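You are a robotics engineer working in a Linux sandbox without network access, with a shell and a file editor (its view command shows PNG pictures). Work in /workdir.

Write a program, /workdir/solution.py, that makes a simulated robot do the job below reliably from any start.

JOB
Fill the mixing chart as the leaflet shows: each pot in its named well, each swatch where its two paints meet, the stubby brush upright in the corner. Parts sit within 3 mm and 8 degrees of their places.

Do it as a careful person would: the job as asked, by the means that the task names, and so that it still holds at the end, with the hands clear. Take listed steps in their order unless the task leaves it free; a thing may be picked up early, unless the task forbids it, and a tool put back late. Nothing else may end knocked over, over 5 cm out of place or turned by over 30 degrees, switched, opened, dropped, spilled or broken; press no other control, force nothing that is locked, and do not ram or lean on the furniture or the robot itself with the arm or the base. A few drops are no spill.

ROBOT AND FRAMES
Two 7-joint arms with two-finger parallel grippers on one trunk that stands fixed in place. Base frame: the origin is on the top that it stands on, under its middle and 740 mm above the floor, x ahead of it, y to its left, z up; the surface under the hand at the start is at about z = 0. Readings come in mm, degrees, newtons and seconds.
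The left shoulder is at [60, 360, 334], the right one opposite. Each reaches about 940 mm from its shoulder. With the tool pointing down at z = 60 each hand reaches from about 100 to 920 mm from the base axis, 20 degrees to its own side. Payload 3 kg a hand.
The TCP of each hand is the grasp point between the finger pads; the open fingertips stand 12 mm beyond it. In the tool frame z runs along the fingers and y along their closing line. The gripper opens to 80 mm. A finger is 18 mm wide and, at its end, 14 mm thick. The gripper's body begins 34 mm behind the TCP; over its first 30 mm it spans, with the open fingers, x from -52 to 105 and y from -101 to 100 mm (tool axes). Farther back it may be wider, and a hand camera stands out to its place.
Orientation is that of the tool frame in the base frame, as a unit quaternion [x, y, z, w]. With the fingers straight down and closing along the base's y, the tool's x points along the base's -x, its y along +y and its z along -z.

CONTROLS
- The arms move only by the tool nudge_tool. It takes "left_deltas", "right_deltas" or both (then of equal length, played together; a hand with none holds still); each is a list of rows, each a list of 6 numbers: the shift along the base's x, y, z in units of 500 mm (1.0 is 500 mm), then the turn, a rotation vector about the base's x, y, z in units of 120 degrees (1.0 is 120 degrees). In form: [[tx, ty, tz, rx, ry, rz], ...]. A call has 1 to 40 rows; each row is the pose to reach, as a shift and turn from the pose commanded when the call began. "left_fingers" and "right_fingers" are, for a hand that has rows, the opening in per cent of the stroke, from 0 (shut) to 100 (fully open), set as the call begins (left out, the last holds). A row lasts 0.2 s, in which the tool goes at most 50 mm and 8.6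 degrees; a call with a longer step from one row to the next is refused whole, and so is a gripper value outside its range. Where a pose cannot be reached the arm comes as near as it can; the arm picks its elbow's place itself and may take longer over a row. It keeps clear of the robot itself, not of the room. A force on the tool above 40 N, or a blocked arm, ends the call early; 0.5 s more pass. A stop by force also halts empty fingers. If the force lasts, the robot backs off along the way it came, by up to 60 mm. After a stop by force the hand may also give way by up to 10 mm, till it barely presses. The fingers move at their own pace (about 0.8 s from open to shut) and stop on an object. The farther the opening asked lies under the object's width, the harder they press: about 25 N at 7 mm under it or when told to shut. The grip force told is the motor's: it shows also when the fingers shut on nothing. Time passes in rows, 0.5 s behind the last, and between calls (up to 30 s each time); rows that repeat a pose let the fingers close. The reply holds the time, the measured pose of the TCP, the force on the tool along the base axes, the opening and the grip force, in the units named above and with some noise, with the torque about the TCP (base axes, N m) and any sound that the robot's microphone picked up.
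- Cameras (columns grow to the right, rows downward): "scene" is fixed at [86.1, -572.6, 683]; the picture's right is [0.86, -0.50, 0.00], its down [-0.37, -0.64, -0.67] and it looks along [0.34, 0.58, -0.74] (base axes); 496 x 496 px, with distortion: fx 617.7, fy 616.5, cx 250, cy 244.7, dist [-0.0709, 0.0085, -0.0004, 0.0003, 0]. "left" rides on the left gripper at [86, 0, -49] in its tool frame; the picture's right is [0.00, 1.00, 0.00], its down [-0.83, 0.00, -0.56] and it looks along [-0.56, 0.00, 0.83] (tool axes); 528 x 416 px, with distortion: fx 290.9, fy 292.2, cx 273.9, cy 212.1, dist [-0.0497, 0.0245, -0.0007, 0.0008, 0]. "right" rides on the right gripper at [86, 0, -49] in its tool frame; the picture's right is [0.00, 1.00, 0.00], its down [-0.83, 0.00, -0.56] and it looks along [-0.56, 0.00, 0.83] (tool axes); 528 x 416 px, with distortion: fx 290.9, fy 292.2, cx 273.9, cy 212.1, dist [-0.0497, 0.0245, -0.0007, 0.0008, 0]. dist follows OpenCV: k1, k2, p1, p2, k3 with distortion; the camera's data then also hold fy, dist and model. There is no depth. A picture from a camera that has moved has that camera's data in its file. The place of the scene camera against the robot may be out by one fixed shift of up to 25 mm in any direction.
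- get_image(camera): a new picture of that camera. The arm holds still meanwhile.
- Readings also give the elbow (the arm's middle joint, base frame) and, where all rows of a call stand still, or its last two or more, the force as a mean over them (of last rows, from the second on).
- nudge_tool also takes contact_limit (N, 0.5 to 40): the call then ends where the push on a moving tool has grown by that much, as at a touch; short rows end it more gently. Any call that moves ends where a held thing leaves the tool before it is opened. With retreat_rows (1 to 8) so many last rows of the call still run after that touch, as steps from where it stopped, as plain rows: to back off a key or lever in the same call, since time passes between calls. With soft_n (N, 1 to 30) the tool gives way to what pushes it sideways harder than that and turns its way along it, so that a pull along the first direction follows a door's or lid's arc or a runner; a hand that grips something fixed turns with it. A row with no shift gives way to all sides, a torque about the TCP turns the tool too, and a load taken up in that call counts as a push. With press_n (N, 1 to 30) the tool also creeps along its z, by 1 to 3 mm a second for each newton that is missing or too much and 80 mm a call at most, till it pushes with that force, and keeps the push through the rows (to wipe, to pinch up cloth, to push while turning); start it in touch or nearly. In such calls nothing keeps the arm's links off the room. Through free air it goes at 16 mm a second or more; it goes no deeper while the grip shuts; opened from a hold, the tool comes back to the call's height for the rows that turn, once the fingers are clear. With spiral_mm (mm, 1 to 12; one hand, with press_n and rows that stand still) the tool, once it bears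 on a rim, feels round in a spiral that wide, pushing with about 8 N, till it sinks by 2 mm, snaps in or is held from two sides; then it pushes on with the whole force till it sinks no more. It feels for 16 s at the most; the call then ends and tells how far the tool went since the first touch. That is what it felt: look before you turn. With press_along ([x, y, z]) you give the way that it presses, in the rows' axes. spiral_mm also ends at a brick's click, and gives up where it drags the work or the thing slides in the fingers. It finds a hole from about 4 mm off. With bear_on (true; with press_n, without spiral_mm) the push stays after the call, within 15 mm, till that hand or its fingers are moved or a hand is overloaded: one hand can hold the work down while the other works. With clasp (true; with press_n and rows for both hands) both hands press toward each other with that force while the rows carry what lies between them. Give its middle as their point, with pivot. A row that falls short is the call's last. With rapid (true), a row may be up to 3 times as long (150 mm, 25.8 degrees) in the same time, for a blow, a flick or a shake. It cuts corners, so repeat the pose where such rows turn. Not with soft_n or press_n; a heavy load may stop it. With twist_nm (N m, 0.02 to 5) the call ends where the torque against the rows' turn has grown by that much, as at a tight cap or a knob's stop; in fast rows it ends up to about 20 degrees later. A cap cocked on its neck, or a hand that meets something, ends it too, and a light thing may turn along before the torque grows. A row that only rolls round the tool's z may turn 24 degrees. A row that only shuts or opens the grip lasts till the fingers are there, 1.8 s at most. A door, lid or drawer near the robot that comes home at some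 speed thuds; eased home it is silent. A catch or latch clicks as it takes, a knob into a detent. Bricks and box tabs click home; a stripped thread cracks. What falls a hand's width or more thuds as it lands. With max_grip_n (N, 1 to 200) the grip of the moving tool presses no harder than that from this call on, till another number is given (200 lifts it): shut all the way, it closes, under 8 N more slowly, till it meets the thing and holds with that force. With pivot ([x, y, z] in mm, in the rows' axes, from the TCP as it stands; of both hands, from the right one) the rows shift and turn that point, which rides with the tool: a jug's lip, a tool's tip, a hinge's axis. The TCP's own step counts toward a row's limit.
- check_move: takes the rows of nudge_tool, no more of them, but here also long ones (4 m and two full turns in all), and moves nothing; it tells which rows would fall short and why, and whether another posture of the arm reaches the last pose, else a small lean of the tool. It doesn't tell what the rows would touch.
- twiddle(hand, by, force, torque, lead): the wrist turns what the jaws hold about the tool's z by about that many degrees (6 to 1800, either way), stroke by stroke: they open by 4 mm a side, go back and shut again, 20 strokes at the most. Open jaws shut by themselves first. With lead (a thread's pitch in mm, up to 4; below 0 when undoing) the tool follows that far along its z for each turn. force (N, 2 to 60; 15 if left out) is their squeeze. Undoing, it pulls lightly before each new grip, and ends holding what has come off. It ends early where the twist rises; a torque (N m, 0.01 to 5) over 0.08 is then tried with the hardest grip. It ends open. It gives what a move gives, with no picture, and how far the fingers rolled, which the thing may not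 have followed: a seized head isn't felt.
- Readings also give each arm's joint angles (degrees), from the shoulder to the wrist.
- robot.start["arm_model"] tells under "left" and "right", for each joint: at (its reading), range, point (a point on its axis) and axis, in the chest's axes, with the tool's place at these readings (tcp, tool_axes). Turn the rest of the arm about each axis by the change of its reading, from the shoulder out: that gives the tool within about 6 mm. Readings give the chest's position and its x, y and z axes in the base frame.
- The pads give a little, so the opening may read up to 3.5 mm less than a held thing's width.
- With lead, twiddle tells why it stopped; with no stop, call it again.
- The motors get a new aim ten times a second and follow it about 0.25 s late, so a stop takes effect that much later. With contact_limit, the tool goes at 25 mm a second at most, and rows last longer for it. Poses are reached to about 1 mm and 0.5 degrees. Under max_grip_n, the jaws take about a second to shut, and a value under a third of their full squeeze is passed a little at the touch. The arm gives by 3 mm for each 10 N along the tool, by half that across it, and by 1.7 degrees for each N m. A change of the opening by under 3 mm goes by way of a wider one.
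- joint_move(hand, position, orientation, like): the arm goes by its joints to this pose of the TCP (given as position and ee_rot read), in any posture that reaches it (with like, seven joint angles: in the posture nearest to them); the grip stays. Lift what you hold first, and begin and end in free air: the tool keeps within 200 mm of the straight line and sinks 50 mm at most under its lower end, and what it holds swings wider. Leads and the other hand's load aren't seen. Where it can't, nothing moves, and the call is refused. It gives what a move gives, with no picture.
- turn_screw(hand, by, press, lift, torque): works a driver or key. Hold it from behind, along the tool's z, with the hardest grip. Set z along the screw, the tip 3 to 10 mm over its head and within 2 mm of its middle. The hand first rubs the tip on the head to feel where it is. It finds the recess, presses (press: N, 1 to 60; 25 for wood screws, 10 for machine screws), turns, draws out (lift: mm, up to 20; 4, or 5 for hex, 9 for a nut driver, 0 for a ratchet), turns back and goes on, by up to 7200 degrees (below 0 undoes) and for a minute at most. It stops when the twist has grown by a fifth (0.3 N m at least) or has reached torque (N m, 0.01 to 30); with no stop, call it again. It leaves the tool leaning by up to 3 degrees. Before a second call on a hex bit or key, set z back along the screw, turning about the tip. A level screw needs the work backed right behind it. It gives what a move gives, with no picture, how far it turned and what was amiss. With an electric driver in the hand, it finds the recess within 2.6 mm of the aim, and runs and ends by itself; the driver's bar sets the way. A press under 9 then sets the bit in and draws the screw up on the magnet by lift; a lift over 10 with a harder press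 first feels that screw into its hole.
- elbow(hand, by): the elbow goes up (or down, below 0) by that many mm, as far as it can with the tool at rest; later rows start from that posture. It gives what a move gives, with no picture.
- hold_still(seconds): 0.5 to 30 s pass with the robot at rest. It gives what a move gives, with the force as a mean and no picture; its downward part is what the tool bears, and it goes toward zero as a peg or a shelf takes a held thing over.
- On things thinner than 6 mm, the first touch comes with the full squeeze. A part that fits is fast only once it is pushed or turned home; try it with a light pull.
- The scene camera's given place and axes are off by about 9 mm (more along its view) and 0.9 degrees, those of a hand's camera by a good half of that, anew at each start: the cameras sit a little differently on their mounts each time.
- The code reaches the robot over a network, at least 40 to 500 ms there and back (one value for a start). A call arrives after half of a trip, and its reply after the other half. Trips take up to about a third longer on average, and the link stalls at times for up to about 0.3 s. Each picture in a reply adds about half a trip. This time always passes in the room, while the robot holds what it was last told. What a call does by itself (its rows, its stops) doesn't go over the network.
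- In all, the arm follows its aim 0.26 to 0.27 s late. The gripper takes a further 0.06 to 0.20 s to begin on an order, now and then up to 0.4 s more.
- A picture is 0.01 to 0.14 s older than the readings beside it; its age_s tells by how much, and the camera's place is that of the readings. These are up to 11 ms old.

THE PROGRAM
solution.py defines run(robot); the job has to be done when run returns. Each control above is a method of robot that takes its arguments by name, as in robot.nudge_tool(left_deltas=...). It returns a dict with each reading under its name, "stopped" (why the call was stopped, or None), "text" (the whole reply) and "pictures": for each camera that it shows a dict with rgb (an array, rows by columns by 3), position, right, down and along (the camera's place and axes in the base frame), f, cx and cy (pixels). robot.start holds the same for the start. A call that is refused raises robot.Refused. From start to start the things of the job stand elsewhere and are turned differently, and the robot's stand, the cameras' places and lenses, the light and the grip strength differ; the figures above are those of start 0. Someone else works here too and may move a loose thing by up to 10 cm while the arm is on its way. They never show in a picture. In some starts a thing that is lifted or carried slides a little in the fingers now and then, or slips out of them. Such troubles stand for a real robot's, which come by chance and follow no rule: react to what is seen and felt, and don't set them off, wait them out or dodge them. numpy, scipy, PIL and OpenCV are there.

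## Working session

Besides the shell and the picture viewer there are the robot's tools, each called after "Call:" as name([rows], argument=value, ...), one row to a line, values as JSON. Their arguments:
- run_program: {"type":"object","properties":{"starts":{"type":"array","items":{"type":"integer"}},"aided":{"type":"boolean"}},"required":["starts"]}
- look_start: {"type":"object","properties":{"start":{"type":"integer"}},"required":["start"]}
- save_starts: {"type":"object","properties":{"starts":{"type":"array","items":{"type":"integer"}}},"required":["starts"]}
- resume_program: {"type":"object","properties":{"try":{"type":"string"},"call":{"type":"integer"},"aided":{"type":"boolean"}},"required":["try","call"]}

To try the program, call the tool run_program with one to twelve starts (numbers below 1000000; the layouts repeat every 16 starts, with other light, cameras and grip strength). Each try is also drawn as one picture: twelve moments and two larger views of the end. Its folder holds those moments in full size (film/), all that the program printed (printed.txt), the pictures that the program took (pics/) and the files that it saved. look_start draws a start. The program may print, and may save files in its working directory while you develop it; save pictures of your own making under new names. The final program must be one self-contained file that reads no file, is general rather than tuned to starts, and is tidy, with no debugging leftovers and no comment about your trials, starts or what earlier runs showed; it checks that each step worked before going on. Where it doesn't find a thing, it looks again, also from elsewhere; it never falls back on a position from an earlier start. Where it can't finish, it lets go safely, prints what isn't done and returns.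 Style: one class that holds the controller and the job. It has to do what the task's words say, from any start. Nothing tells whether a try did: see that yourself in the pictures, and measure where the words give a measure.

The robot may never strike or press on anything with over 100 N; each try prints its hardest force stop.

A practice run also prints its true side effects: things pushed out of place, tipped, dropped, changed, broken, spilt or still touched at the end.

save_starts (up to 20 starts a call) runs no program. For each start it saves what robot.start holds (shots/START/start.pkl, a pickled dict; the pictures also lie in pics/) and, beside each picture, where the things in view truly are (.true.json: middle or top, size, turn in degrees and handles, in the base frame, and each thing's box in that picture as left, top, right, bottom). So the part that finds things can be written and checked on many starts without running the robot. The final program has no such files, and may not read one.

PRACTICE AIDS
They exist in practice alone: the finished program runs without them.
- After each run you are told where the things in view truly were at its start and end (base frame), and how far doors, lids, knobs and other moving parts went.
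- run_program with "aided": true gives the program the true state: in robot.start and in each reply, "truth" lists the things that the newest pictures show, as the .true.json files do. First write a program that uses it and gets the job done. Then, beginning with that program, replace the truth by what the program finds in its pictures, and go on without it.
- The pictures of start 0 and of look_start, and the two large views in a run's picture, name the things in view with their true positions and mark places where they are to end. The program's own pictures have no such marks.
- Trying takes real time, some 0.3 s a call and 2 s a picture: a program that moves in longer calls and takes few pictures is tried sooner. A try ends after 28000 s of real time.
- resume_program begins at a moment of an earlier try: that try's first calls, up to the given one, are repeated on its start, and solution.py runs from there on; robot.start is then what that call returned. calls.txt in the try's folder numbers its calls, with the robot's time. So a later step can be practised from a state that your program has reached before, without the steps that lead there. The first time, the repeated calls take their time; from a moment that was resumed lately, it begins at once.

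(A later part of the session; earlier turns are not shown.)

Call:
run_program(starts=[144,171,172,173,174,175,177,178,179,180,181,182])

```text
start 144: the program ran to its end; ended at 871 s after 543 calls; force stops 0; side effects: none; picture: runs/025_start144/film.png
truly, at the start (base frame, mm): yellow sample pot middle [359.0, 428.0, 17.0], turned -100.0 degrees; green sample pot middle [208.0, 467.0, 17.0], turned -47.0 degrees; black sample pot middle [428.0, 469.0, 17.0], turned -155.0 degrees; white sample pot middle [311.0, 374.0, 17.0], turned -149.0 degrees; blue sample pot middle [435.0, 374.0, 17.0], turned 80.0 degrees; red sample pot middle [368.0, 489.0, 17.0], turned -121.0 degrees; cream swatch middle [185.0, -203.0, 10.0], turned -21.0 degrees; pale pink swatch middle [380.0, -300.0, 10.0], turned 59.0 degrees; mint swatch middle [452.0, -195.0, 10.0], turned -137.0 degrees; grey swatch middle [386.0, -108.0, 10.0], turned -108.0 degrees; leaf green swatch middle [652.0, -74.0, 10.0], turned 120.0 degrees; violet swatch middle [273.0, -138.0, 10.0], turned 173.0 degrees; navy swatch middle [485.0, -132.0, 10.0], turned 10.0 degrees; orange swatch middle [521.0, -224.0, 10.0], turned -164.0 degrees; crimson swatch middle [228.0, -289.0, 10.0], turned 40.0 degrees; brown swatch middle [285.0, -44.0, 10.0], turned 171.0 degrees
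truly, at the end (base frame, mm): yellow sample pot middle [421.0, 231.0, 31.0], turned -115.0 degrees; magenta sample pot middle [422.0, 170.0, 31.0], turned -131.0 degrees; green sample pot middle [422.0, 108.0, 31.0], turned -107.0 degrees; black sample pot middle [422.0, 47.0, 31.0], turned 145.0 degrees; white sample pot middle [369.0, 295.0, 31.0], turned -148.0 degrees; blue sample pot middle [319.0, 294.0, 31.0], turned 96.0 degrees; red sample pot middle [269.0, 293.0, 31.0], turned -166.0 degrees; cream swatch middle [369.0, 232.0, 24.0], turned 91.0 degrees; pale pink swatch middle [369.0, 169.0, 24.0], turned 90.0 degrees; mint swatch middle [370.0, 107.0, 24.0], turned -89.0 degrees; grey swatch middle [370.0, 45.0, 24.0], turned -90.0 degrees; leaf green swatch middle [319.0, 232.0, 24.0], turned 90.0 degrees; violet swatch middle [320.0, 170.0, 24.0], turned -90.0 degrees; teal swatch middle [319.0, 107.0, 24.0], turned 91.0 degrees; navy swatch middle [320.0, 45.0, 24.0], turned 90.0 degrees; orange swatch middle [269.0, 230.0, 24.0], turned -90.0 degrees
The chart is complete.
calls 543 real 1258 MB 304 pecks 46 ['326:slid', '366:not where it was: teal', 'seek teal']

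start 171: the program ran to its end; ended at 768 s after 486 calls; force stops 0; side effects: none; picture: runs/025_start171/film.png
truly, at the start (base frame, mm): yellow sample pot middle [395.0, 444.0, 17.0], turned 179.0 degrees; magenta sample pot middle [259.0, 485.0, 17.0], turned -126.0 degrees; green sample pot middle [503.0, 115.0, 17.0], turned -19.0 degrees; black sample pot middle [175.0, 434.0, 17.0], turned -88.0 degrees; white sample pot middle [432.0, 517.0, 17.0], turned -104.0 degrees; blue sample pot middle [423.0, 659.0, 17.0], turned -139.0 degrees; red sample pot middle [553.0, 446.0, 17.0], turned 21.0 degrees; cream swatch middle [379.0, -25.0, 10.0], turned 172.0 degrees; pale pink swatch middle [287.0, -67.0, 10.0], turned 165.0 degrees; mint swatch middle [470.0, -93.0, 10.0], turned -7.0 degrees; grey swatch middle [170.0, 172.0, 10.0], turned -59.0 degrees; leaf green swatch middle [505.0, -304.0, 10.0], turned 114.0 degrees; violet swatch middle [404.0, -111.0, 10.0], turned 68.0 degrees; teal swatch middle [192.0, -146.0, 10.0], turned -100.0 degrees; navy swatch middle [287.0, -153.0, 10.0], turned 17.0 degrees; orange swatch middle [325.0, -265.0, 10.0], turned -166.0 degrees
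truly, at the end (base frame, mm): yellow sample pot middle [421.0, 232.0, 31.0], turned 149.0 degrees; magenta sample pot middle [422.0, 170.0, 31.0], turned 173.0 degrees; green sample pot middle [421.0, 108.0, 31.0], turned -19.0 degrees; black sample pot middle [421.0, 46.0, 31.0], turned -103.0 degrees; white sample pot middle [369.0, 295.0, 31.0], turned -134.0 degrees; blue sample pot middle [320.0, 295.0, 31.0], turned -139.0 degrees; red sample pot middle [269.0, 295.0, 31.0], turned -69.0 degrees; cream swatch middle [369.0, 232.0, 24.0], turned -90.0 degrees; pale pink swatch middle [369.0, 170.0, 24.0], turned 90.0 degrees; mint swatch middle [369.0, 108.0, 24.0], turned 90.0 degrees; grey swatch middle [369.0, 46.0, 24.0], turned -90.0 degrees; leaf green swatch middle [319.0, 232.0, 24.0], turned 90.0 degrees; violet swatch middle [319.0, 170.0, 24.0], turned 90.0 degrees; teal swatch middle [319.0, 108.0, 24.0], turned -89.0 degrees; navy swatch middle [319.0, 46.0, 24.0], turned 91.0 degrees; orange swatch middle [269.0, 232.0, 24.0], turned 90.0 degrees
The chart is complete.
calls 486 real 1122 MB 308 pecks 27 ['103:not where it was: magenta pot', 'seek magenta pot']

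start 172: the program ran to its end; ended at 966 s after 540 calls; force stops 0; side effects: none; picture: runs/025_start172/film.png
truly, at the start (base frame, mm): yellow sample pot middle [93.0, 185.0, 17.0], turned 49.0 degrees; magenta sample pot middle [658.0, 288.0, 17.0], turned 54.0 degrees; green sample pot middle [504.0, 419.0, 17.0], turned -124.0 degrees; black sample pot middle [463.0, 311.0, 17.0], turned 159.0 degrees; white sample pot middle [388.0, 278.0, 17.0], turned 68.0 degrees; blue sample pot middle [308.0, 270.0, 17.0], turned -29.0 degrees; red sample pot middle [175.0, 149.0, 17.0], turned -64.0 degrees; cream swatch middle [103.0, -16.0, 10.0], turned 50.0 degrees; pale pink swatch middle [267.0, -176.0, 10.0], turned -164.0 degrees; mint swatch middle [141.0, -73.0, 10.0], turned -176.0 degrees; grey swatch middle [348.0, -238.0, 10.0], turned 155.0 degrees; leaf green swatch middle [338.0, -171.0, 10.0], turned 16.0 degrees; violet swatch middle [189.0, 37.0, 10.0], turned 144.0 degrees; teal swatch middle [432.0, -138.0, 10.0], turned -139.0 degrees; navy swatch middle [405.0, -337.0, 10.0], turned 82.0 degrees; orange swatch middle [220.0, -258.0, 10.0], turned -23.0 degrees
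truly, at the end (base frame, mm): yellow sample pot middle [421.0, 132.0, 31.0], turned 79.0 degrees; magenta sample pot middle [421.0, 70.0, 31.0], turned -111.0 degrees; green sample pot middle [421.0, 8.0, 31.0], turned -169.0 degrees; black sample pot middle [421.0, -54.0, 31.0], turned 114.0 degrees; white sample pot middle [370.0, 195.0, 31.0], turned 68.0 degrees; blue sample pot middle [320.0, 194.0, 31.0], turned -30.0 degrees; red sample pot middle [269.0, 195.0, 31.0], turned -79.0 degrees; cream swatch middle [369.0, 132.0, 24.0], turned -90.0 degrees; pale pink swatch middle [369.0, 70.0, 24.0], turned -91.0 degrees; mint swatch middle [369.0, 8.0, 24.0], turned -90.0 degrees; grey swatch middle [369.0, -54.0, 24.0], turned 90.0 degrees; leaf green swatch middle [319.0, 132.0, 24.0], turned 90.0 degrees; violet swatch middle [319.0, 70.0, 24.0], turned 90.0 degrees; teal swatch middle [319.0, 8.0, 24.0], turned -90.0 degrees; navy swatch middle [319.0, -54.0, 24.0], turned 90.0 degrees; orange swatch middle [269.0, 132.0, 24.0], turned 90.0 degrees
The chart is complete.
calls 540 real 1269 MB 310 pecks 28 ['86:right arm refuses way', '95:right arm refuses way', '114:no clear way for arm', '504:no clear way for arm']

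start 173: the program ran to its end; ended at 994 s after 563 calls; force stops 0; side effects: none; picture: runs/025_start173/film.png
truly, at the start (base frame, mm): yellow sample pot middle [256.0, 349.0, 17.0], turned -169.0 degrees; magenta sample pot middle [405.0, 267.0, 17.0], turned 124.0 degrees; green sample pot middle [243.0, 193.0, 17.0], turned -175.0 degrees; black sample pot middle [159.0, 67.0, 17.0], turned -106.0 degrees; white sample pot middle [170.0, -16.0, 17.0], turned 7.0 degrees; blue sample pot middle [487.0, 200.0, 17.0], turned 75.0 degrees; red sample pot middle [329.0, 243.0, 17.0], turned -36.0 degrees; cream swatch middle [408.0, -309.0, 10.0], turned -49.0 degrees; pale pink swatch middle [396.0, -442.0, 10.0], turned 177.0 degrees; mint swatch middle [463.0, -312.0, 10.0], turned -78.0 degrees; grey swatch middle [225.0, -292.0, 10.0], turned -118.0 degrees; leaf green swatch middle [322.0, -260.0, 10.0], turned -29.0 degrees; violet swatch middle [370.0, -378.0, 10.0], turned 107.0 degrees; teal swatch middle [420.0, -237.0, 10.0], turned -130.0 degrees; navy swatch middle [512.0, -517.0, 10.0], turned 151.0 degrees; orange swatch middle [304.0, -433.0, 10.0], turned -166.0 degrees
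truly, at the end (base frame, mm): yellow sample pot middle [421.0, 33.0, 31.0], turned -124.0 degrees; magenta sample pot middle [421.0, -30.0, 31.0], turned 94.0 degrees; green sample pot middle [421.0, -92.0, 31.0], turned 155.0 degrees; black sample pot middle [421.0, -154.0, 31.0], turned -151.0 degrees; white sample pot middle [369.0, 95.0, 31.0], turned -8.0 degrees; blue sample pot middle [319.0, 94.0, 31.0], turned 75.0 degrees; red sample pot middle [270.0, 94.0, 31.0], turned -36.0 degrees; cream swatch middle [369.0, 32.0, 24.0], turned -90.0 degrees; pale pink swatch middle [370.0, -31.0, 24.0], turned -90.0 degrees; mint swatch middle [369.0, -92.0, 24.0], turned -90.0 degrees; grey swatch middle [370.0, -154.0, 24.0], turned 90.0 degrees; leaf green swatch middle [320.0, 31.0, 24.0], turned -90.0 degrees; violet swatch middle [319.0, -30.0, 24.0], turned -90.0 degrees; teal swatch middle [320.0, -92.0, 24.0], turned -90.0 degrees; navy swatch middle [320.0, -154.0, 24.0], turned -90.0 degrees; orange swatch middle [270.0, 32.0, 24.0], turned -90.0 degrees
The chart is complete.
calls 563 real 1264 MB 309 pecks 39 ['92:no clear way for arm', '236:fingers got no hold of cream', 'seek cream', '286:pale pink slipped out of fingers', 'seek pale pink', '308:slid', '360:leaf green slipped out of fingers', 'seek leaf green']

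start 174: the program ran to its end; ended at 1034 s after 505 calls; force stops 0; side effects: none; picture: runs/025_start174/film.png
truly, at the start (base frame, mm): yellow sample pot middle [274.0, 487.0, 17.0], turned -109.0 degrees; magenta sample pot middle [428.0, 400.0, 17.0], turned 47.0 degrees; green sample pot middle [211.0, 401.0, 17.0], turned -31.0 degrees; black sample pot middle [388.0, 511.0, 17.0], turned 54.0 degrees; white sample pot middle [458.0, 508.0, 17.0], turned -62.0 degrees; blue sample pot middle [313.0, 433.0, 17.0], turned 3.0 degrees; red sample pot middle [258.0, 544.0, 17.0], turned 67.0 degrees; cream swatch middle [257.0, -109.0, 10.0], turned 33.0 degrees; pale pink swatch middle [414.0, -110.0, 10.0], turned 159.0 degrees; mint swatch middle [323.0, -135.0, 10.0], turned -14.0 degrees; grey swatch middle [304.0, -57.0, 10.0], turned -6.0 degrees; leaf green swatch middle [428.0, -185.0, 10.0], turned 39.0 degrees; violet swatch middle [391.0, -260.0, 10.0], turned 137.0 degrees; teal swatch middle [482.0, -30.0, 10.0], turned 78.0 degrees; navy swatch middle [606.0, -130.0, 10.0], turned 95.0 degrees; orange swatch middle [159.0, -19.0, 10.0], turned 78.0 degrees
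truly, at the end (base frame, mm): yellow sample pot middle [422.0, 232.0, 31.0], turned -169.0 degrees; magenta sample pot middle [421.0, 170.0, 31.0], turned 18.0 degrees; green sample pot middle [421.0, 108.0, 31.0], turned -61.0 degrees; black sample pot middle [422.0, 47.0, 31.0], turned -6.0 degrees; white sample pot middle [369.0, 295.0, 31.0], turned -92.0 degrees; blue sample pot middle [319.0, 295.0, 31.0], turned -27.0 degrees; red sample pot middle [269.0, 295.0, 31.0], turned 7.0 degrees; cream swatch middle [369.0, 232.0, 24.0], turned 90.0 degrees; pale pink swatch middle [369.0, 170.0, 24.0], turned -90.0 degrees; mint swatch middle [369.0, 108.0, 24.0], turned 90.0 degrees; grey swatch middle [369.0, 46.0, 24.0], turned -90.0 degrees; leaf green swatch middle [319.0, 232.0, 24.0], turned 90.0 degrees; violet swatch middle [319.0, 170.0, 24.0], turned -90.0 degrees; teal swatch middle [319.0, 108.0, 24.0], turned 90.0 degrees; navy swatch middle [319.0, 46.0, 24.0], turned 90.0 degrees; orange swatch middle [269.0, 232.0, 24.0], turned 90.0 degrees
The chart is complete.
calls 505 real 1297 MB 302 pecks 41 ['414:slid']

start 175: the program ran to its end; ended at 841 s after 514 calls; force stops 0; side effects: none; picture: runs/025_start175/film.png
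truly, at the start (base frame, mm): yellow sample pot middle [115.0, 176.0, 17.0], turned -84.0 degrees; magenta sample pot middle [459.0, 504.0, 17.0], turned 77.0 degrees; green sample pot middle [283.0, 471.0, 17.0], turned -175.0 degrees; black sample pot middle [565.0, 411.0, 17.0], turned -98.0 degrees; white sample pot middle [478.0, 390.0, 17.0], turned -141.0 degrees; blue sample pot middle [348.0, 521.0, 17.0], turned 146.0 degrees; red sample pot middle [187.0, 194.0, 17.0], turned -119.0 degrees; cream swatch middle [190.0, -70.0, 10.0], turned -6.0 degrees; pale pink swatch middle [502.0, 111.0, 10.0], turned 96.0 degrees; grey swatch middle [363.0, -116.0, 10.0], turned -141.0 degrees; leaf green swatch middle [334.0, -235.0, 10.0], turned -148.0 degrees; violet swatch middle [268.0, -97.0, 10.0], turned -3.0 degrees; teal swatch middle [512.0, -303.0, 10.0], turned -101.0 degrees; orange swatch middle [579.0, -201.0, 10.0], turned 103.0 degrees; crimson swatch middle [145.0, -222.0, 10.0], turned 42.0 degrees; brown swatch middle [180.0, 133.0, 10.0], turned 106.0 degrees
truly, at the end (base frame, mm): yellow sample pot middle [421.0, 182.0, 31.0], turned -114.0 degrees; magenta sample pot middle [422.0, 119.0, 31.0], turned 16.0 degrees; green sample pot middle [420.0, 59.0, 31.0], turned 124.0 degrees; black sample pot middle [421.0, -3.0, 31.0], turned -142.0 degrees; white sample pot middle [369.0, 245.0, 31.0], turned -171.0 degrees; blue sample pot middle [318.0, 246.0, 31.0], turned 86.0 degrees; red sample pot middle [269.0, 246.0, 31.0], turned -118.0 degrees; cream swatch middle [369.0, 182.0, 24.0], turned 90.0 degrees; pale pink swatch middle [369.0, 120.0, 24.0], turned 90.0 degrees; mint swatch middle [369.0, 58.0, 24.0], turned -90.0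 degrees; grey swatch middle [369.0, -4.0, 24.0], turned -90.0 degrees; leaf green swatch middle [319.0, 182.0, 24.0], turned -90.0 degrees; violet swatch middle [319.0, 120.0, 24.0], turned 90.0 degrees; teal swatch middle [319.0, 58.0, 24.0], turned -90.0 degrees; navy swatch middle [319.0, -4.0, 24.0], turned 90.0 degrees; orange swatch middle [269.0, 182.0, 24.0], turned 90.0 degrees
The chart is complete.
calls 514 real 1188 MB 307 pecks 34 []

start 177: the program ran to its end; ended at 921 s after 556 calls; force stops 0; side effects: none; picture: runs/025_start177/film.png
truly, at the start (base frame, mm): yellow sample pot middle [356.0, 554.0, 17.0], turned -5.0 degrees; magenta sample pot middle [355.0, 632.0, 17.0], turned -5.0 degrees; black sample pot middle [393.0, 462.0, 17.0], turned 178.0 degrees; white sample pot middle [298.0, 474.0, 17.0], turned -131.0 degrees; blue sample pot middle [464.0, 467.0, 17.0], turned -79.0 degrees; cream swatch middle [134.0, -92.0, 10.0], turned -41.0 degrees; pale pink swatch middle [397.0, -307.0, 10.0], turned 25.0 degrees; mint swatch middle [172.0, 222.0, 10.0], turned 149.0 degrees; grey swatch middle [82.0, 78.0, 10.0], turned 160.0 degrees; leaf green swatch middle [528.0, -257.0, 10.0], turned 62.0 degrees; violet swatch middle [487.0, -346.0, 10.0], turned 71.0 degrees; teal swatch middle [303.0, -44.0, 10.0], turned -138.0 degrees; navy swatch middle [166.0, 23.0, 10.0], turned 42.0 degrees; orange swatch middle [275.0, -240.0, 10.0], turned -120.0 degrees; crimson swatch middle [478.0, -57.0, 10.0], turned 47.0 degrees; brown swatch middle [477.0, -153.0, 10.0], turned -179.0 degrees
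truly, at the end (base frame, mm): yellow sample pot middle [422.0, 232.0, 31.0], turned -65.0 degrees; magenta sample pot middle [422.0, 170.0, 31.0], turned -80.0 degrees; green sample pot middle [422.0, 108.0, 31.0], turned 19.0 degrees; black sample pot middle [422.0, 46.0, 31.0], turned 118.0 degrees; white sample pot middle [369.0, 295.0, 31.0], turned -176.0 degrees; blue sample pot middle [320.0, 295.0, 31.0], turned -124.0 degrees; red sample pot middle [270.0, 295.0, 31.0], turned 41.0 degrees; cream swatch middle [369.0, 232.0, 24.0], turned 91.0 degrees; pale pink swatch middle [369.0, 170.0, 24.0], turned 90.0 degrees; mint swatch middle [369.0, 108.0, 24.0], turned 90.0 degrees; grey swatch middle [370.0, 46.0, 24.0], turned 91.0 degrees; leaf green swatch middle [319.0, 232.0, 24.0], turned 90.0 degrees; violet swatch middle [320.0, 169.0, 24.0], turned 90.0 degrees; teal swatch middle [320.0, 108.0, 24.0], turned -90.0 degrees; navy swatch middle [320.0, 46.0, 24.0], turned -90.0 degrees; orange swatch middle [270.0, 231.0, 24.0], turned -89.0 degrees
The chart is complete.
calls 556 real 1269 MB 305 pecks 48 []

start 178: the program ran to its end; ended at 1115 s after 578 calls; force stops 0; side effects: none; picture: runs/025_start178/film.png
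truly, at the start (base frame, mm): yellow sample pot middle [167.0, 170.0, 17.0], turned -55.0 degrees; magenta sample pot middle [402.0, 275.0, 17.0], turned -177.0 degrees; green sample pot middle [234.0, 402.0, 17.0], turned -90.0 degrees; black sample pot middle [301.0, 383.0, 17.0], turned -154.0 degrees; white sample pot middle [146.0, 68.0, 17.0], turned -118.0 degrees; blue sample pot middle [341.0, 275.0, 17.0], turned -106.0 degrees; red sample pot middle [395.0, 431.0, 17.0], turned -147.0 degrees; cream swatch middle [611.0, -152.0, 10.0], turned -104.0 degrees; pale pink swatch middle [144.0, -227.0, 10.0], turned 86.0 degrees; mint swatch middle [332.0, -170.0, 10.0], turned 70.0 degrees; grey swatch middle [147.0, -117.0, 10.0], turned 89.0 degrees; leaf green swatch middle [453.0, -355.0, 10.0], turned 23.0 degrees; violet swatch middle [268.0, -262.0, 10.0], turned 116.0 degrees; teal swatch middle [531.0, -243.0, 10.0], turned 74.0 degrees; navy swatch middle [253.0, -139.0, 10.0], turned 128.0 degrees; orange swatch middle [440.0, -180.0, 10.0], turned 88.0 degrees
truly, at the end (base frame, mm): yellow sample pot middle [421.0, 132.0, 31.0], turned -85.0 degrees; magenta sample pot middle [421.0, 70.0, 31.0], turned 168.0 degrees; green sample pot middle [421.0, 8.0, 31.0], turned -60.0 degrees; black sample pot middle [421.0, -55.0, 31.0], turned 176.0 degrees; white sample pot middle [370.0, 196.0, 31.0], turned -148.0 degrees; blue sample pot middle [319.0, 195.0, 31.0], turned -107.0 degrees; red sample pot middle [269.0, 196.0, 31.0], turned -176.0 degrees; cream swatch middle [369.0, 132.0, 24.0], turned -90.0 degrees; pale pink swatch middle [369.0, 70.0, 24.0], turned 89.0 degrees; mint swatch middle [368.0, 9.0, 24.0], turned 90.0 degrees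; grey swatch middle [368.0, -54.0, 24.0], turned 90.0 degrees; leaf green swatch middle [319.0, 132.0, 24.0], turned 90.0 degrees; violet swatch middle [319.0, 70.0, 24.0], turned 90.0 degrees; teal swatch middle [318.0, 8.0, 24.0], turned 89.0 degrees; navy swatch middle [319.0, -53.0, 24.0], turned 90.0 degrees; orange swatch middle [269.0, 132.0, 24.0], turned 90.0 degrees
The chart is complete.
calls 578 real 1379 MB 310 pecks 43 []

start 179: the program ran to its end; ended at 951 s after 539 calls; force stops 0; side effects: none; picture: runs/025_start179/film.png
truly, at the start (base frame, mm): yellow sample pot middle [318.0, 410.0, 17.0], turned -165.0 degrees; magenta sample pot middle [576.0, 389.0, 17.0], turned -171.0 degrees; green sample pot middle [201.0, 430.0, 17.0], turned 126.0 degrees; black sample pot middle [297.0, 354.0, 17.0], turned 47.0 degrees; white sample pot middle [449.0, 372.0, 17.0], turned 12.0 degrees; blue sample pot middle [221.0, 285.0, 17.0], turned 45.0 degrees; red sample pot middle [359.0, 296.0, 17.0], turned -131.0 degrees; cream swatch middle [256.0, -155.0, 10.0], turned -131.0 degrees; pale pink swatch middle [110.0, 65.0, 10.0], turned 47.0 degrees; mint swatch middle [209.0, -335.0, 10.0], turned 28.0 degrees; grey swatch middle [453.0, 95.0, 10.0], turned -43.0 degrees; leaf green swatch middle [332.0, -183.0, 10.0], turned 53.0 degrees; violet swatch middle [476.0, -337.0, 10.0], turned 119.0 degrees; teal swatch middle [381.0, -249.0, 10.0], turned -104.0 degrees; navy swatch middle [192.0, -212.0, 10.0], turned 98.0 degrees; orange swatch middle [345.0, -319.0, 10.0], turned 130.0 degrees
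truly, at the end (base frame, mm): yellow sample pot middle [371.0, 132.0, 31.0], turned 150.0 degrees; magenta sample pot middle [371.0, 70.0, 31.0], turned 144.0 degrees; green sample pot middle [371.0, 8.0, 31.0], turned 51.0 degrees; black sample pot middle [371.0, -54.0, 31.0], turned 17.0 degrees; white sample pot middle [320.0, 196.0, 31.0], turned 12.0 degrees; blue sample pot middle [270.0, 194.0, 31.0], turned -31.0 degrees; red sample pot middle [219.0, 196.0, 31.0], turned -116.0 degrees; cream swatch middle [319.0, 132.0, 24.0], turned -90.0 degrees; pale pink swatch middle [319.0, 70.0, 24.0], turned 90.0 degrees; mint swatch middle [319.0, 8.0, 24.0], turned -90.0 degrees; grey swatch middle [319.0, -54.0, 24.0], turned -90.0 degrees; leaf green swatch middle [269.0, 132.0, 24.0], turned 90.0 degrees; violet swatch middle [269.0, 70.0, 24.0], turned -90.0 degrees; teal swatch middle [269.0, 8.0, 24.0], turned -90.0 degrees; navy swatch middle [269.0, -54.0, 24.0], turned 90.0 degrees; orange swatch middle [219.0, 132.0, 24.0], turned 90.0 degrees
The chart is complete.
calls 539 real 1278 MB 308 pecks 34 ['190:right arm refuses way', '199:right arm refuses way']

start 180: the program ran to its end; ended at 873 s after 480 calls; force stops 0; side effects: none; picture: runs/025_start180/film.png
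truly, at the start (base frame, mm): yellow sample pot middle [156.0, 557.0, 17.0], turned -171.0 degrees; magenta sample pot middle [200.0, 483.0, 17.0], turned -27.0 degrees; green sample pot middle [309.0, 464.0, 17.0], turned -36.0 degrees; black sample pot middle [207.0, 579.0, 17.0], turned 172.0 degrees; white sample pot middle [398.0, 482.0, 17.0], turned 45.0 degrees; blue sample pot middle [307.0, 634.0, 17.0], turned -18.0 degrees; red sample pot middle [487.0, 550.0, 17.0], turned -162.0 degrees; cream swatch middle [258.0, -135.0, 10.0], turned 104.0 degrees; pale pink swatch middle [315.0, -314.0, 10.0], turned -139.0 degrees; mint swatch middle [160.0, -163.0, 10.0], turned 65.0 degrees; grey swatch middle [391.0, -109.0, 10.0], turned -136.0 degrees; leaf green swatch middle [188.0, -9.0, 10.0], turned 176.0 degrees; violet swatch middle [289.0, -43.0, 10.0], turned 145.0 degrees; teal swatch middle [439.0, -38.0, 10.0], turned -170.0 degrees; navy swatch middle [525.0, -84.0, 10.0], turned -86.0 degrees; orange swatch middle [225.0, -226.0, 10.0], turned 133.0 degrees
truly, at the end (base frame, mm): yellow sample pot middle [422.0, 232.0, 31.0], turned 113.0 degrees; magenta sample pot middle [422.0, 170.0, 31.0], turned -102.0 degrees; green sample pot middle [421.0, 108.0, 31.0], turned -96.0 degrees; black sample pot middle [421.0, 46.0, 31.0], turned 67.0 degrees; white sample pot middle [369.0, 295.0, 31.0], turned 15.0 degrees; blue sample pot middle [319.0, 295.0, 31.0], turned -48.0 degrees; red sample pot middle [269.0, 296.0, 31.0], turned 153.0 degrees; cream swatch middle [369.0, 232.0, 24.0], turned 90.0 degrees; pale pink swatch middle [369.0, 170.0, 24.0], turned -90.0 degrees; mint swatch middle [369.0, 107.0, 24.0], turned 90.0 degrees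; grey swatch middle [369.0, 45.0, 24.0], turned -90.0 degrees; leaf green swatch middle [319.0, 232.0, 24.0], turned 90.0 degrees; violet swatch middle [319.0, 170.0, 24.0], turned -90.0 degrees; teal swatch middle [319.0, 108.0, 24.0], turned -90.0 degrees; navy swatch middle [319.0, 46.0, 24.0], turned -90.0 degrees; orange swatch middle [269.0, 232.0, 24.0], turned 90.0 degrees
The chart is complete.
calls 480 real 1203 MB 302 pecks 33 []

start 181: the program ran to its end; ended at 825 s after 524 calls; force stops 0; side effects: none; picture: runs/025_start181/film.png
truly, at the start (base frame, mm): yellow sample pot middle [411.0, 387.0, 17.0], turned -154.0 degrees; magenta sample pot middle [185.0, 271.0, 17.0], turned 53.0 degrees; green sample pot middle [212.0, 410.0, 17.0], turned 144.0 degrees; black sample pot middle [292.0, 367.0, 17.0], turned -46.0 degrees; white sample pot middle [508.0, 276.0, 17.0], turned -77.0 degrees; blue sample pot middle [488.0, 350.0, 17.0], turned -24.0 degrees; red sample pot middle [589.0, 376.0, 17.0], turned 150.0 degrees; cream swatch middle [489.0, -201.0, 10.0], turned 180.0 degrees; pale pink swatch middle [240.0, -221.0, 10.0], turned -171.0 degrees; mint swatch middle [380.0, -86.0, 10.0], turned 6.0 degrees; grey swatch middle [448.0, -306.0, 10.0], turned 61.0 degrees; leaf green swatch middle [282.0, -99.0, 10.0], turned 61.0 degrees; violet swatch middle [239.0, -359.0, 10.0], turned -69.0 degrees; teal swatch middle [435.0, -418.0, 10.0], turned -166.0 degrees; navy swatch middle [298.0, -309.0, 10.0], turned -51.0 degrees; orange swatch middle [148.0, -42.0, 10.0], turned -145.0 degrees
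truly, at the end (base frame, mm): yellow sample pot middle [421.0, 182.0, 31.0], turned 176.0 degrees; magenta sample pot middle [421.0, 120.0, 31.0], turned 37.0 degrees; green sample pot middle [421.0, 59.0, 31.0], turned 99.0 degrees; black sample pot middle [421.0, -4.0, 31.0], turned -76.0 degrees; white sample pot middle [369.0, 246.0, 31.0], turned -77.0 degrees; blue sample pot middle [319.0, 244.0, 31.0], turned -9.0 degrees; red sample pot middle [268.0, 245.0, 31.0], turned 75.0 degrees; cream swatch middle [369.0, 182.0, 24.0], turned -90.0 degrees; pale pink swatch middle [369.0, 120.0, 24.0], turned -90.0 degrees; mint swatch middle [369.0, 58.0, 24.0], turned 90.0 degrees; grey swatch middle [369.0, -4.0, 24.0], turned 90.0 degrees; leaf green swatch middle [319.0, 182.0, 24.0], turned 90.0 degrees; violet swatch middle [319.0, 120.0, 24.0], turned -90.0 degrees; teal swatch middle [319.0, 58.0, 24.0], turned -90.0 degrees; navy swatch middle [319.0, -4.0, 24.0], turned -90.0 degrees; orange swatch middle [269.0, 182.0, 24.0], turned -90.0 degrees
The chart is complete.
calls 524 real 1204 MB 310 pecks 32 ['112:right arm refuses way']

start 182: the program ran to its end; ended at 968 s after 556 calls; force stops 0; side effects: none; picture: runs/025_start182/film.png
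truly, at the start (base frame, mm): yellow sample pot middle [512.0, 381.0, 17.0], turned -148.0 degrees; magenta sample pot middle [497.0, 71.0, 17.0], turned 177.0 degrees; green sample pot middle [373.0, 368.0, 17.0], turned 18.0 degrees; black sample pot middle [286.0, 447.0, 17.0], turned -39.0 degrees; white sample pot middle [427.0, 516.0, 17.0], turned 162.0 degrees; blue sample pot middle [165.0, 205.0, 17.0], turned 105.0 degrees; red sample pot middle [235.0, 340.0, 17.0], turned 107.0 degrees; cream swatch middle [255.0, -251.0, 10.0], turned -71.0 degrees; pale pink swatch middle [482.0, -358.0, 10.0], turned -37.0 degrees; mint swatch middle [362.0, -233.0, 10.0], turned -116.0 degrees; grey swatch middle [452.0, -220.0, 10.0], turned 105.0 degrees; leaf green swatch middle [627.0, -215.0, 10.0], turned 99.0 degrees; violet swatch middle [421.0, -277.0, 10.0], turned 15.0 degrees; teal swatch middle [275.0, -187.0, 10.0], turned 25.0 degrees; navy swatch middle [102.0, -33.0, 10.0], turned -120.0 degrees; orange swatch middle [302.0, -309.0, 10.0], turned 5.0 degrees
truly, at the end (base frame, mm): yellow sample pot middle [421.0, 132.0, 31.0], turned -177.0 degrees; magenta sample pot middle [421.0, 70.0, 31.0], turned 177.0 degrees; green sample pot middle [422.0, 7.0, 31.0], turned -11.0 degrees; black sample pot middle [421.0, -54.0, 31.0], turned -100.0 degrees; white sample pot middle [370.0, 195.0, 31.0], turned 118.0 degrees; blue sample pot middle [319.0, 195.0, 31.0], turned 90.0 degrees; red sample pot middle [269.0, 195.0, 31.0], turned 137.0 degrees; cream swatch middle [369.0, 131.0, 24.0], turned -90.0 degrees; pale pink swatch middle [369.0, 69.0, 24.0], turned 90.0 degrees; mint swatch middle [369.0, 7.0, 24.0], turned -90.0 degrees;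 grey swatch middle [368.0, -55.0, 24.0], turned 90.0 degrees; leaf green swatch middle [319.0, 132.0, 24.0], turned 90.0 degrees; violet swatch middle [319.0, 69.0, 24.0], turned 90.0 degrees; teal swatch middle [319.0, 8.0, 24.0], turned 90.0 degrees; navy swatch middle [319.0, -55.0, 24.0], turned 90.0 degrees; orange swatch middle [269.0, 132.0, 24.0], turned 90.0 degrees
The chart is complete.
calls 556 real 1257 MB 302 pecks 37 ['208:right arm refuses way']
```

```bash
cd /workdir && cp -r src dev/src_v8 && cat dev/ends.py && python3 dev/ends.py 025 && grep -n "TROUBLE\|SLIP\|SLID\|SEEK\|SCAN\|PLAN cream\|PLAN pale\|PLAN leaf" runs/025_start173/log.txt | cut -c1-200 | tail -24; awk '$1>=222 && $1<=237' runs/025_start173/log.txt | cut -c1-200
```

```text
import sys,glob,os,cv2,numpy as np
ims=[]
for r in sorted(glob.glob(f'/workdir/runs/{sys.argv[1]}_start*'),key=lambda r:int(r.split('start')[1])):
    fs=sorted(glob.glob(r+'/pics/*_left.png')+glob.glob(r+'/pics/*_right.png'),key=lambda f:int(os.path.basename(f).split('_')[0]))
    I=cv2.imread(fs[int(sys.argv[2]) if len(sys.argv)>2 else -3])[::-1,::-1][40:380,44:484].copy()
    cv2.putText(I,r.split('start')[1],(5,22),0,.8,(0,0,255),2); ims.append(I)
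while len(ims)%4: ims.append(0*ims[0])
cv2.imwrite('/workdir/pics/m.png',np.vstack([np.hstack(ims[i:i+4]) for i in range(0,len(ims),4)]))
65:  83  161.2   282 SCAN (0.1,) {} {'blue pot': ([485.0, 199.0, 17.0], 1.0), 'magenta pot': ([404.0, 266.0, 17.0], 1.0), 'green pot': ([242.0, 192.0, 17.0], 1.0), 'red pot': ([329.0, 242.0, 17.0], 1.
77:  92  184.0   302 TROUBLE no clear way for the arm 
261: 227  413.8   601 PLAN cream swatch [ 407. -309.   10.] [0. 0. 1.] ('right', '[ 406.8 -309.4   22.5] y42 t0', 60, 'final', False)
274: 236  431.7   617 TROUBLE the fingers got no hold of the cream swatch 
276: 237  433.1   617 SEEK cream swatch
292: 247  448.6   638 SCAN (0.45,) {} {'cream swatch': ([352.0, -232.0, 10.0], 1.0)} missing []
293: 247  448.6   639 PLAN cream swatch [ 352. -232.   10.] [-0.  0.  1.] ('left', '[ 352.3 -232.3   22.5] y-135 t0', 60, 'final', False)
328: 271  489.2   682 PLAN pale pink swatch [ 395. -443.   10.] [-0. -0.  1.] ('right', '[ 394.9 -443.1   22.5] y-2 t0', 38, 'final', False)
345: 286  518.7   707 SLIP hold_still pale pink swatch [368.2 -32.8  85.8] y90 t0 None
346: 286  518.7   707 TROUBLE the pale pink swatch slipped out of the fingers 
347: 286  518.7   707 SEEK pale pink swatch
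356: 296  534.0   723 SCAN (0.45,) {} {'pale pink swatch': ([368.0, -31.0, 24.0], 1.0)} missing []
371: 308  557.4   745 GAUGE mint swatch SLID [ 0.5 -0.3 -1.8 -0.1 -1.   0.1] 0.81
421: 343  618.4   828 PLAN leaf green swatch [ 319. -259.   10.] [ 0. -0.  1.] ('left', '[ 319.5 -259.4   22.5] y-29 t0', 38, 'final', False)
439: 360  651.4   865 SLIP nudge_tool leaf green swatch [320.1  32.7  50. ] y-90 t0 None
440: 360  651.4   865 TROUBLE the leaf green swatch slipped out of the fingers 
442: 361  652.6   866 SEEK leaf green swatch
454: 374  673.2   893 SCAN (0.45,) {} {'leaf green swatch': ([319.0, 30.0, 24.0], 1.0)} missing []
 222  407.6   590   sl [268.6  94.8  52.6] err [ 0.26  0.34  0.34  0.19  0.01 -0.06] 6 F [-0.3, 0.1, 0.2] dq 6.0 w 29.0 
 223  409.7   592   sl [268.6  94.8  38.6] err [ 0.16 -0.16  2.64  0.19  0.01 -0.06] 3.5 F [-0.9, 0.8, 0.2] dq 2.0 w 29.0 stopped in row 6 (
 223  409.7   592   peck [ 1.2  -0.18  0.13] [-1.14 -0.38  0.2 ]
 223  409.7   592 INSERT red pot right True 1 [ 1.2  -0.18  0.13] [268.8  94.6  41.2] y120 t1
 224  411.3   593   fingers 37.5 37.1 0.0 F [-0.7, 0.7, -0.5]
 225  412.5   594   sl [268.7  94.7  91. ] err [-0.68  1.98  0.32  0.14  0.   -0.05]  F [0.3, -1.3, 0.3] dq 8.0 w 37.1 
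 227  413.8   596   look right 42
 227  413.8   597 BOARD [0.11 0.03 0.  ] 0.92 dz -0.08
 227  413.8   597 TRACK red pot seated ok [ 0.38 -1.04 -0.    0.   -0.    0.  ] sup 0.76
 227  413.8   601 PLAN cream swatch [ 407. -309.   10.] [0. 0. 1.] ('right', '[ 406.8 -309.4   22.5] y42 t0', 60, 'final', False)
 228  418.4   603   jm right [ 402.3 -102.4   80.6] y81 t0 err 0.3 dq 1.0 [ 35.  11.   2. 150.  -2.  18. -42.] w 37.1 arm [53.] 
 229  420.1   605   jm right [ 407.1 -309.5   72.6] y42 t-0 err 0.4 dq 2.0 [  8.   5.   0. 164.   2.  10. -35.] w 37.1 arm [56.] 
 230  422.1   608   fingers 60.0 60.2 0.0 F [-0.5, 0.1, -0.6]
 232  423.4   610   look right 43
 232  423.4   610 TRACK cream swatch loose ok [ 0.82 -0.04 -0.    0.   -0.   -0.04] sup 0.90
 232  423.4   610   track violet swatch loose ok [ 1.45  0.11 -0.   -0.    0.    0.54] sup 0.87
 232  423.4   610   track mint swatch loose ok [ 1.46  0.05 -0.    0.   -0.   -0.12] sup 0.82
 232  423.4   610   track leaf green swatch loose ok [ 0.78  0.77 -0.    0.    0.    0.25] sup 0.78
 233  425.1   612   sl [ 407.6 -309.4   72.5] err [-0.38  0.04  0.1   0.3  -0.13  0.03]  F [0.4, -0.1, 0.1] dq 0.0 w 60.2 
 234  427.9   614   sl [ 407.6 -309.4   22.5] err [-0.68 -0.36 -0.2  -0.17 -0.19  0.03] 5 F [0.1, 0.3, -0.5] dq 12.0 w 60.2 
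 235  430.0   615   fingers 0 0.0 33.5 F [0.5, 0.7, 0.2]
 236  431.7   617   fingers 8.7 8.1 0.1 F [0.5, -0.8, 0.4]
 236  431.7   617 TROUBLE the fingers got no hold of the cream swatch 
 237  433.1   617   sl [ 407.4 -309.5   72.5] err [ 0.19 -0.77 -0.8  -0.13 -0.14  0.02]  F [0.0, 1.0, 0.1] dq 12.0 w 8.1 
 237  433.1   617 SEEK cream swatch
```

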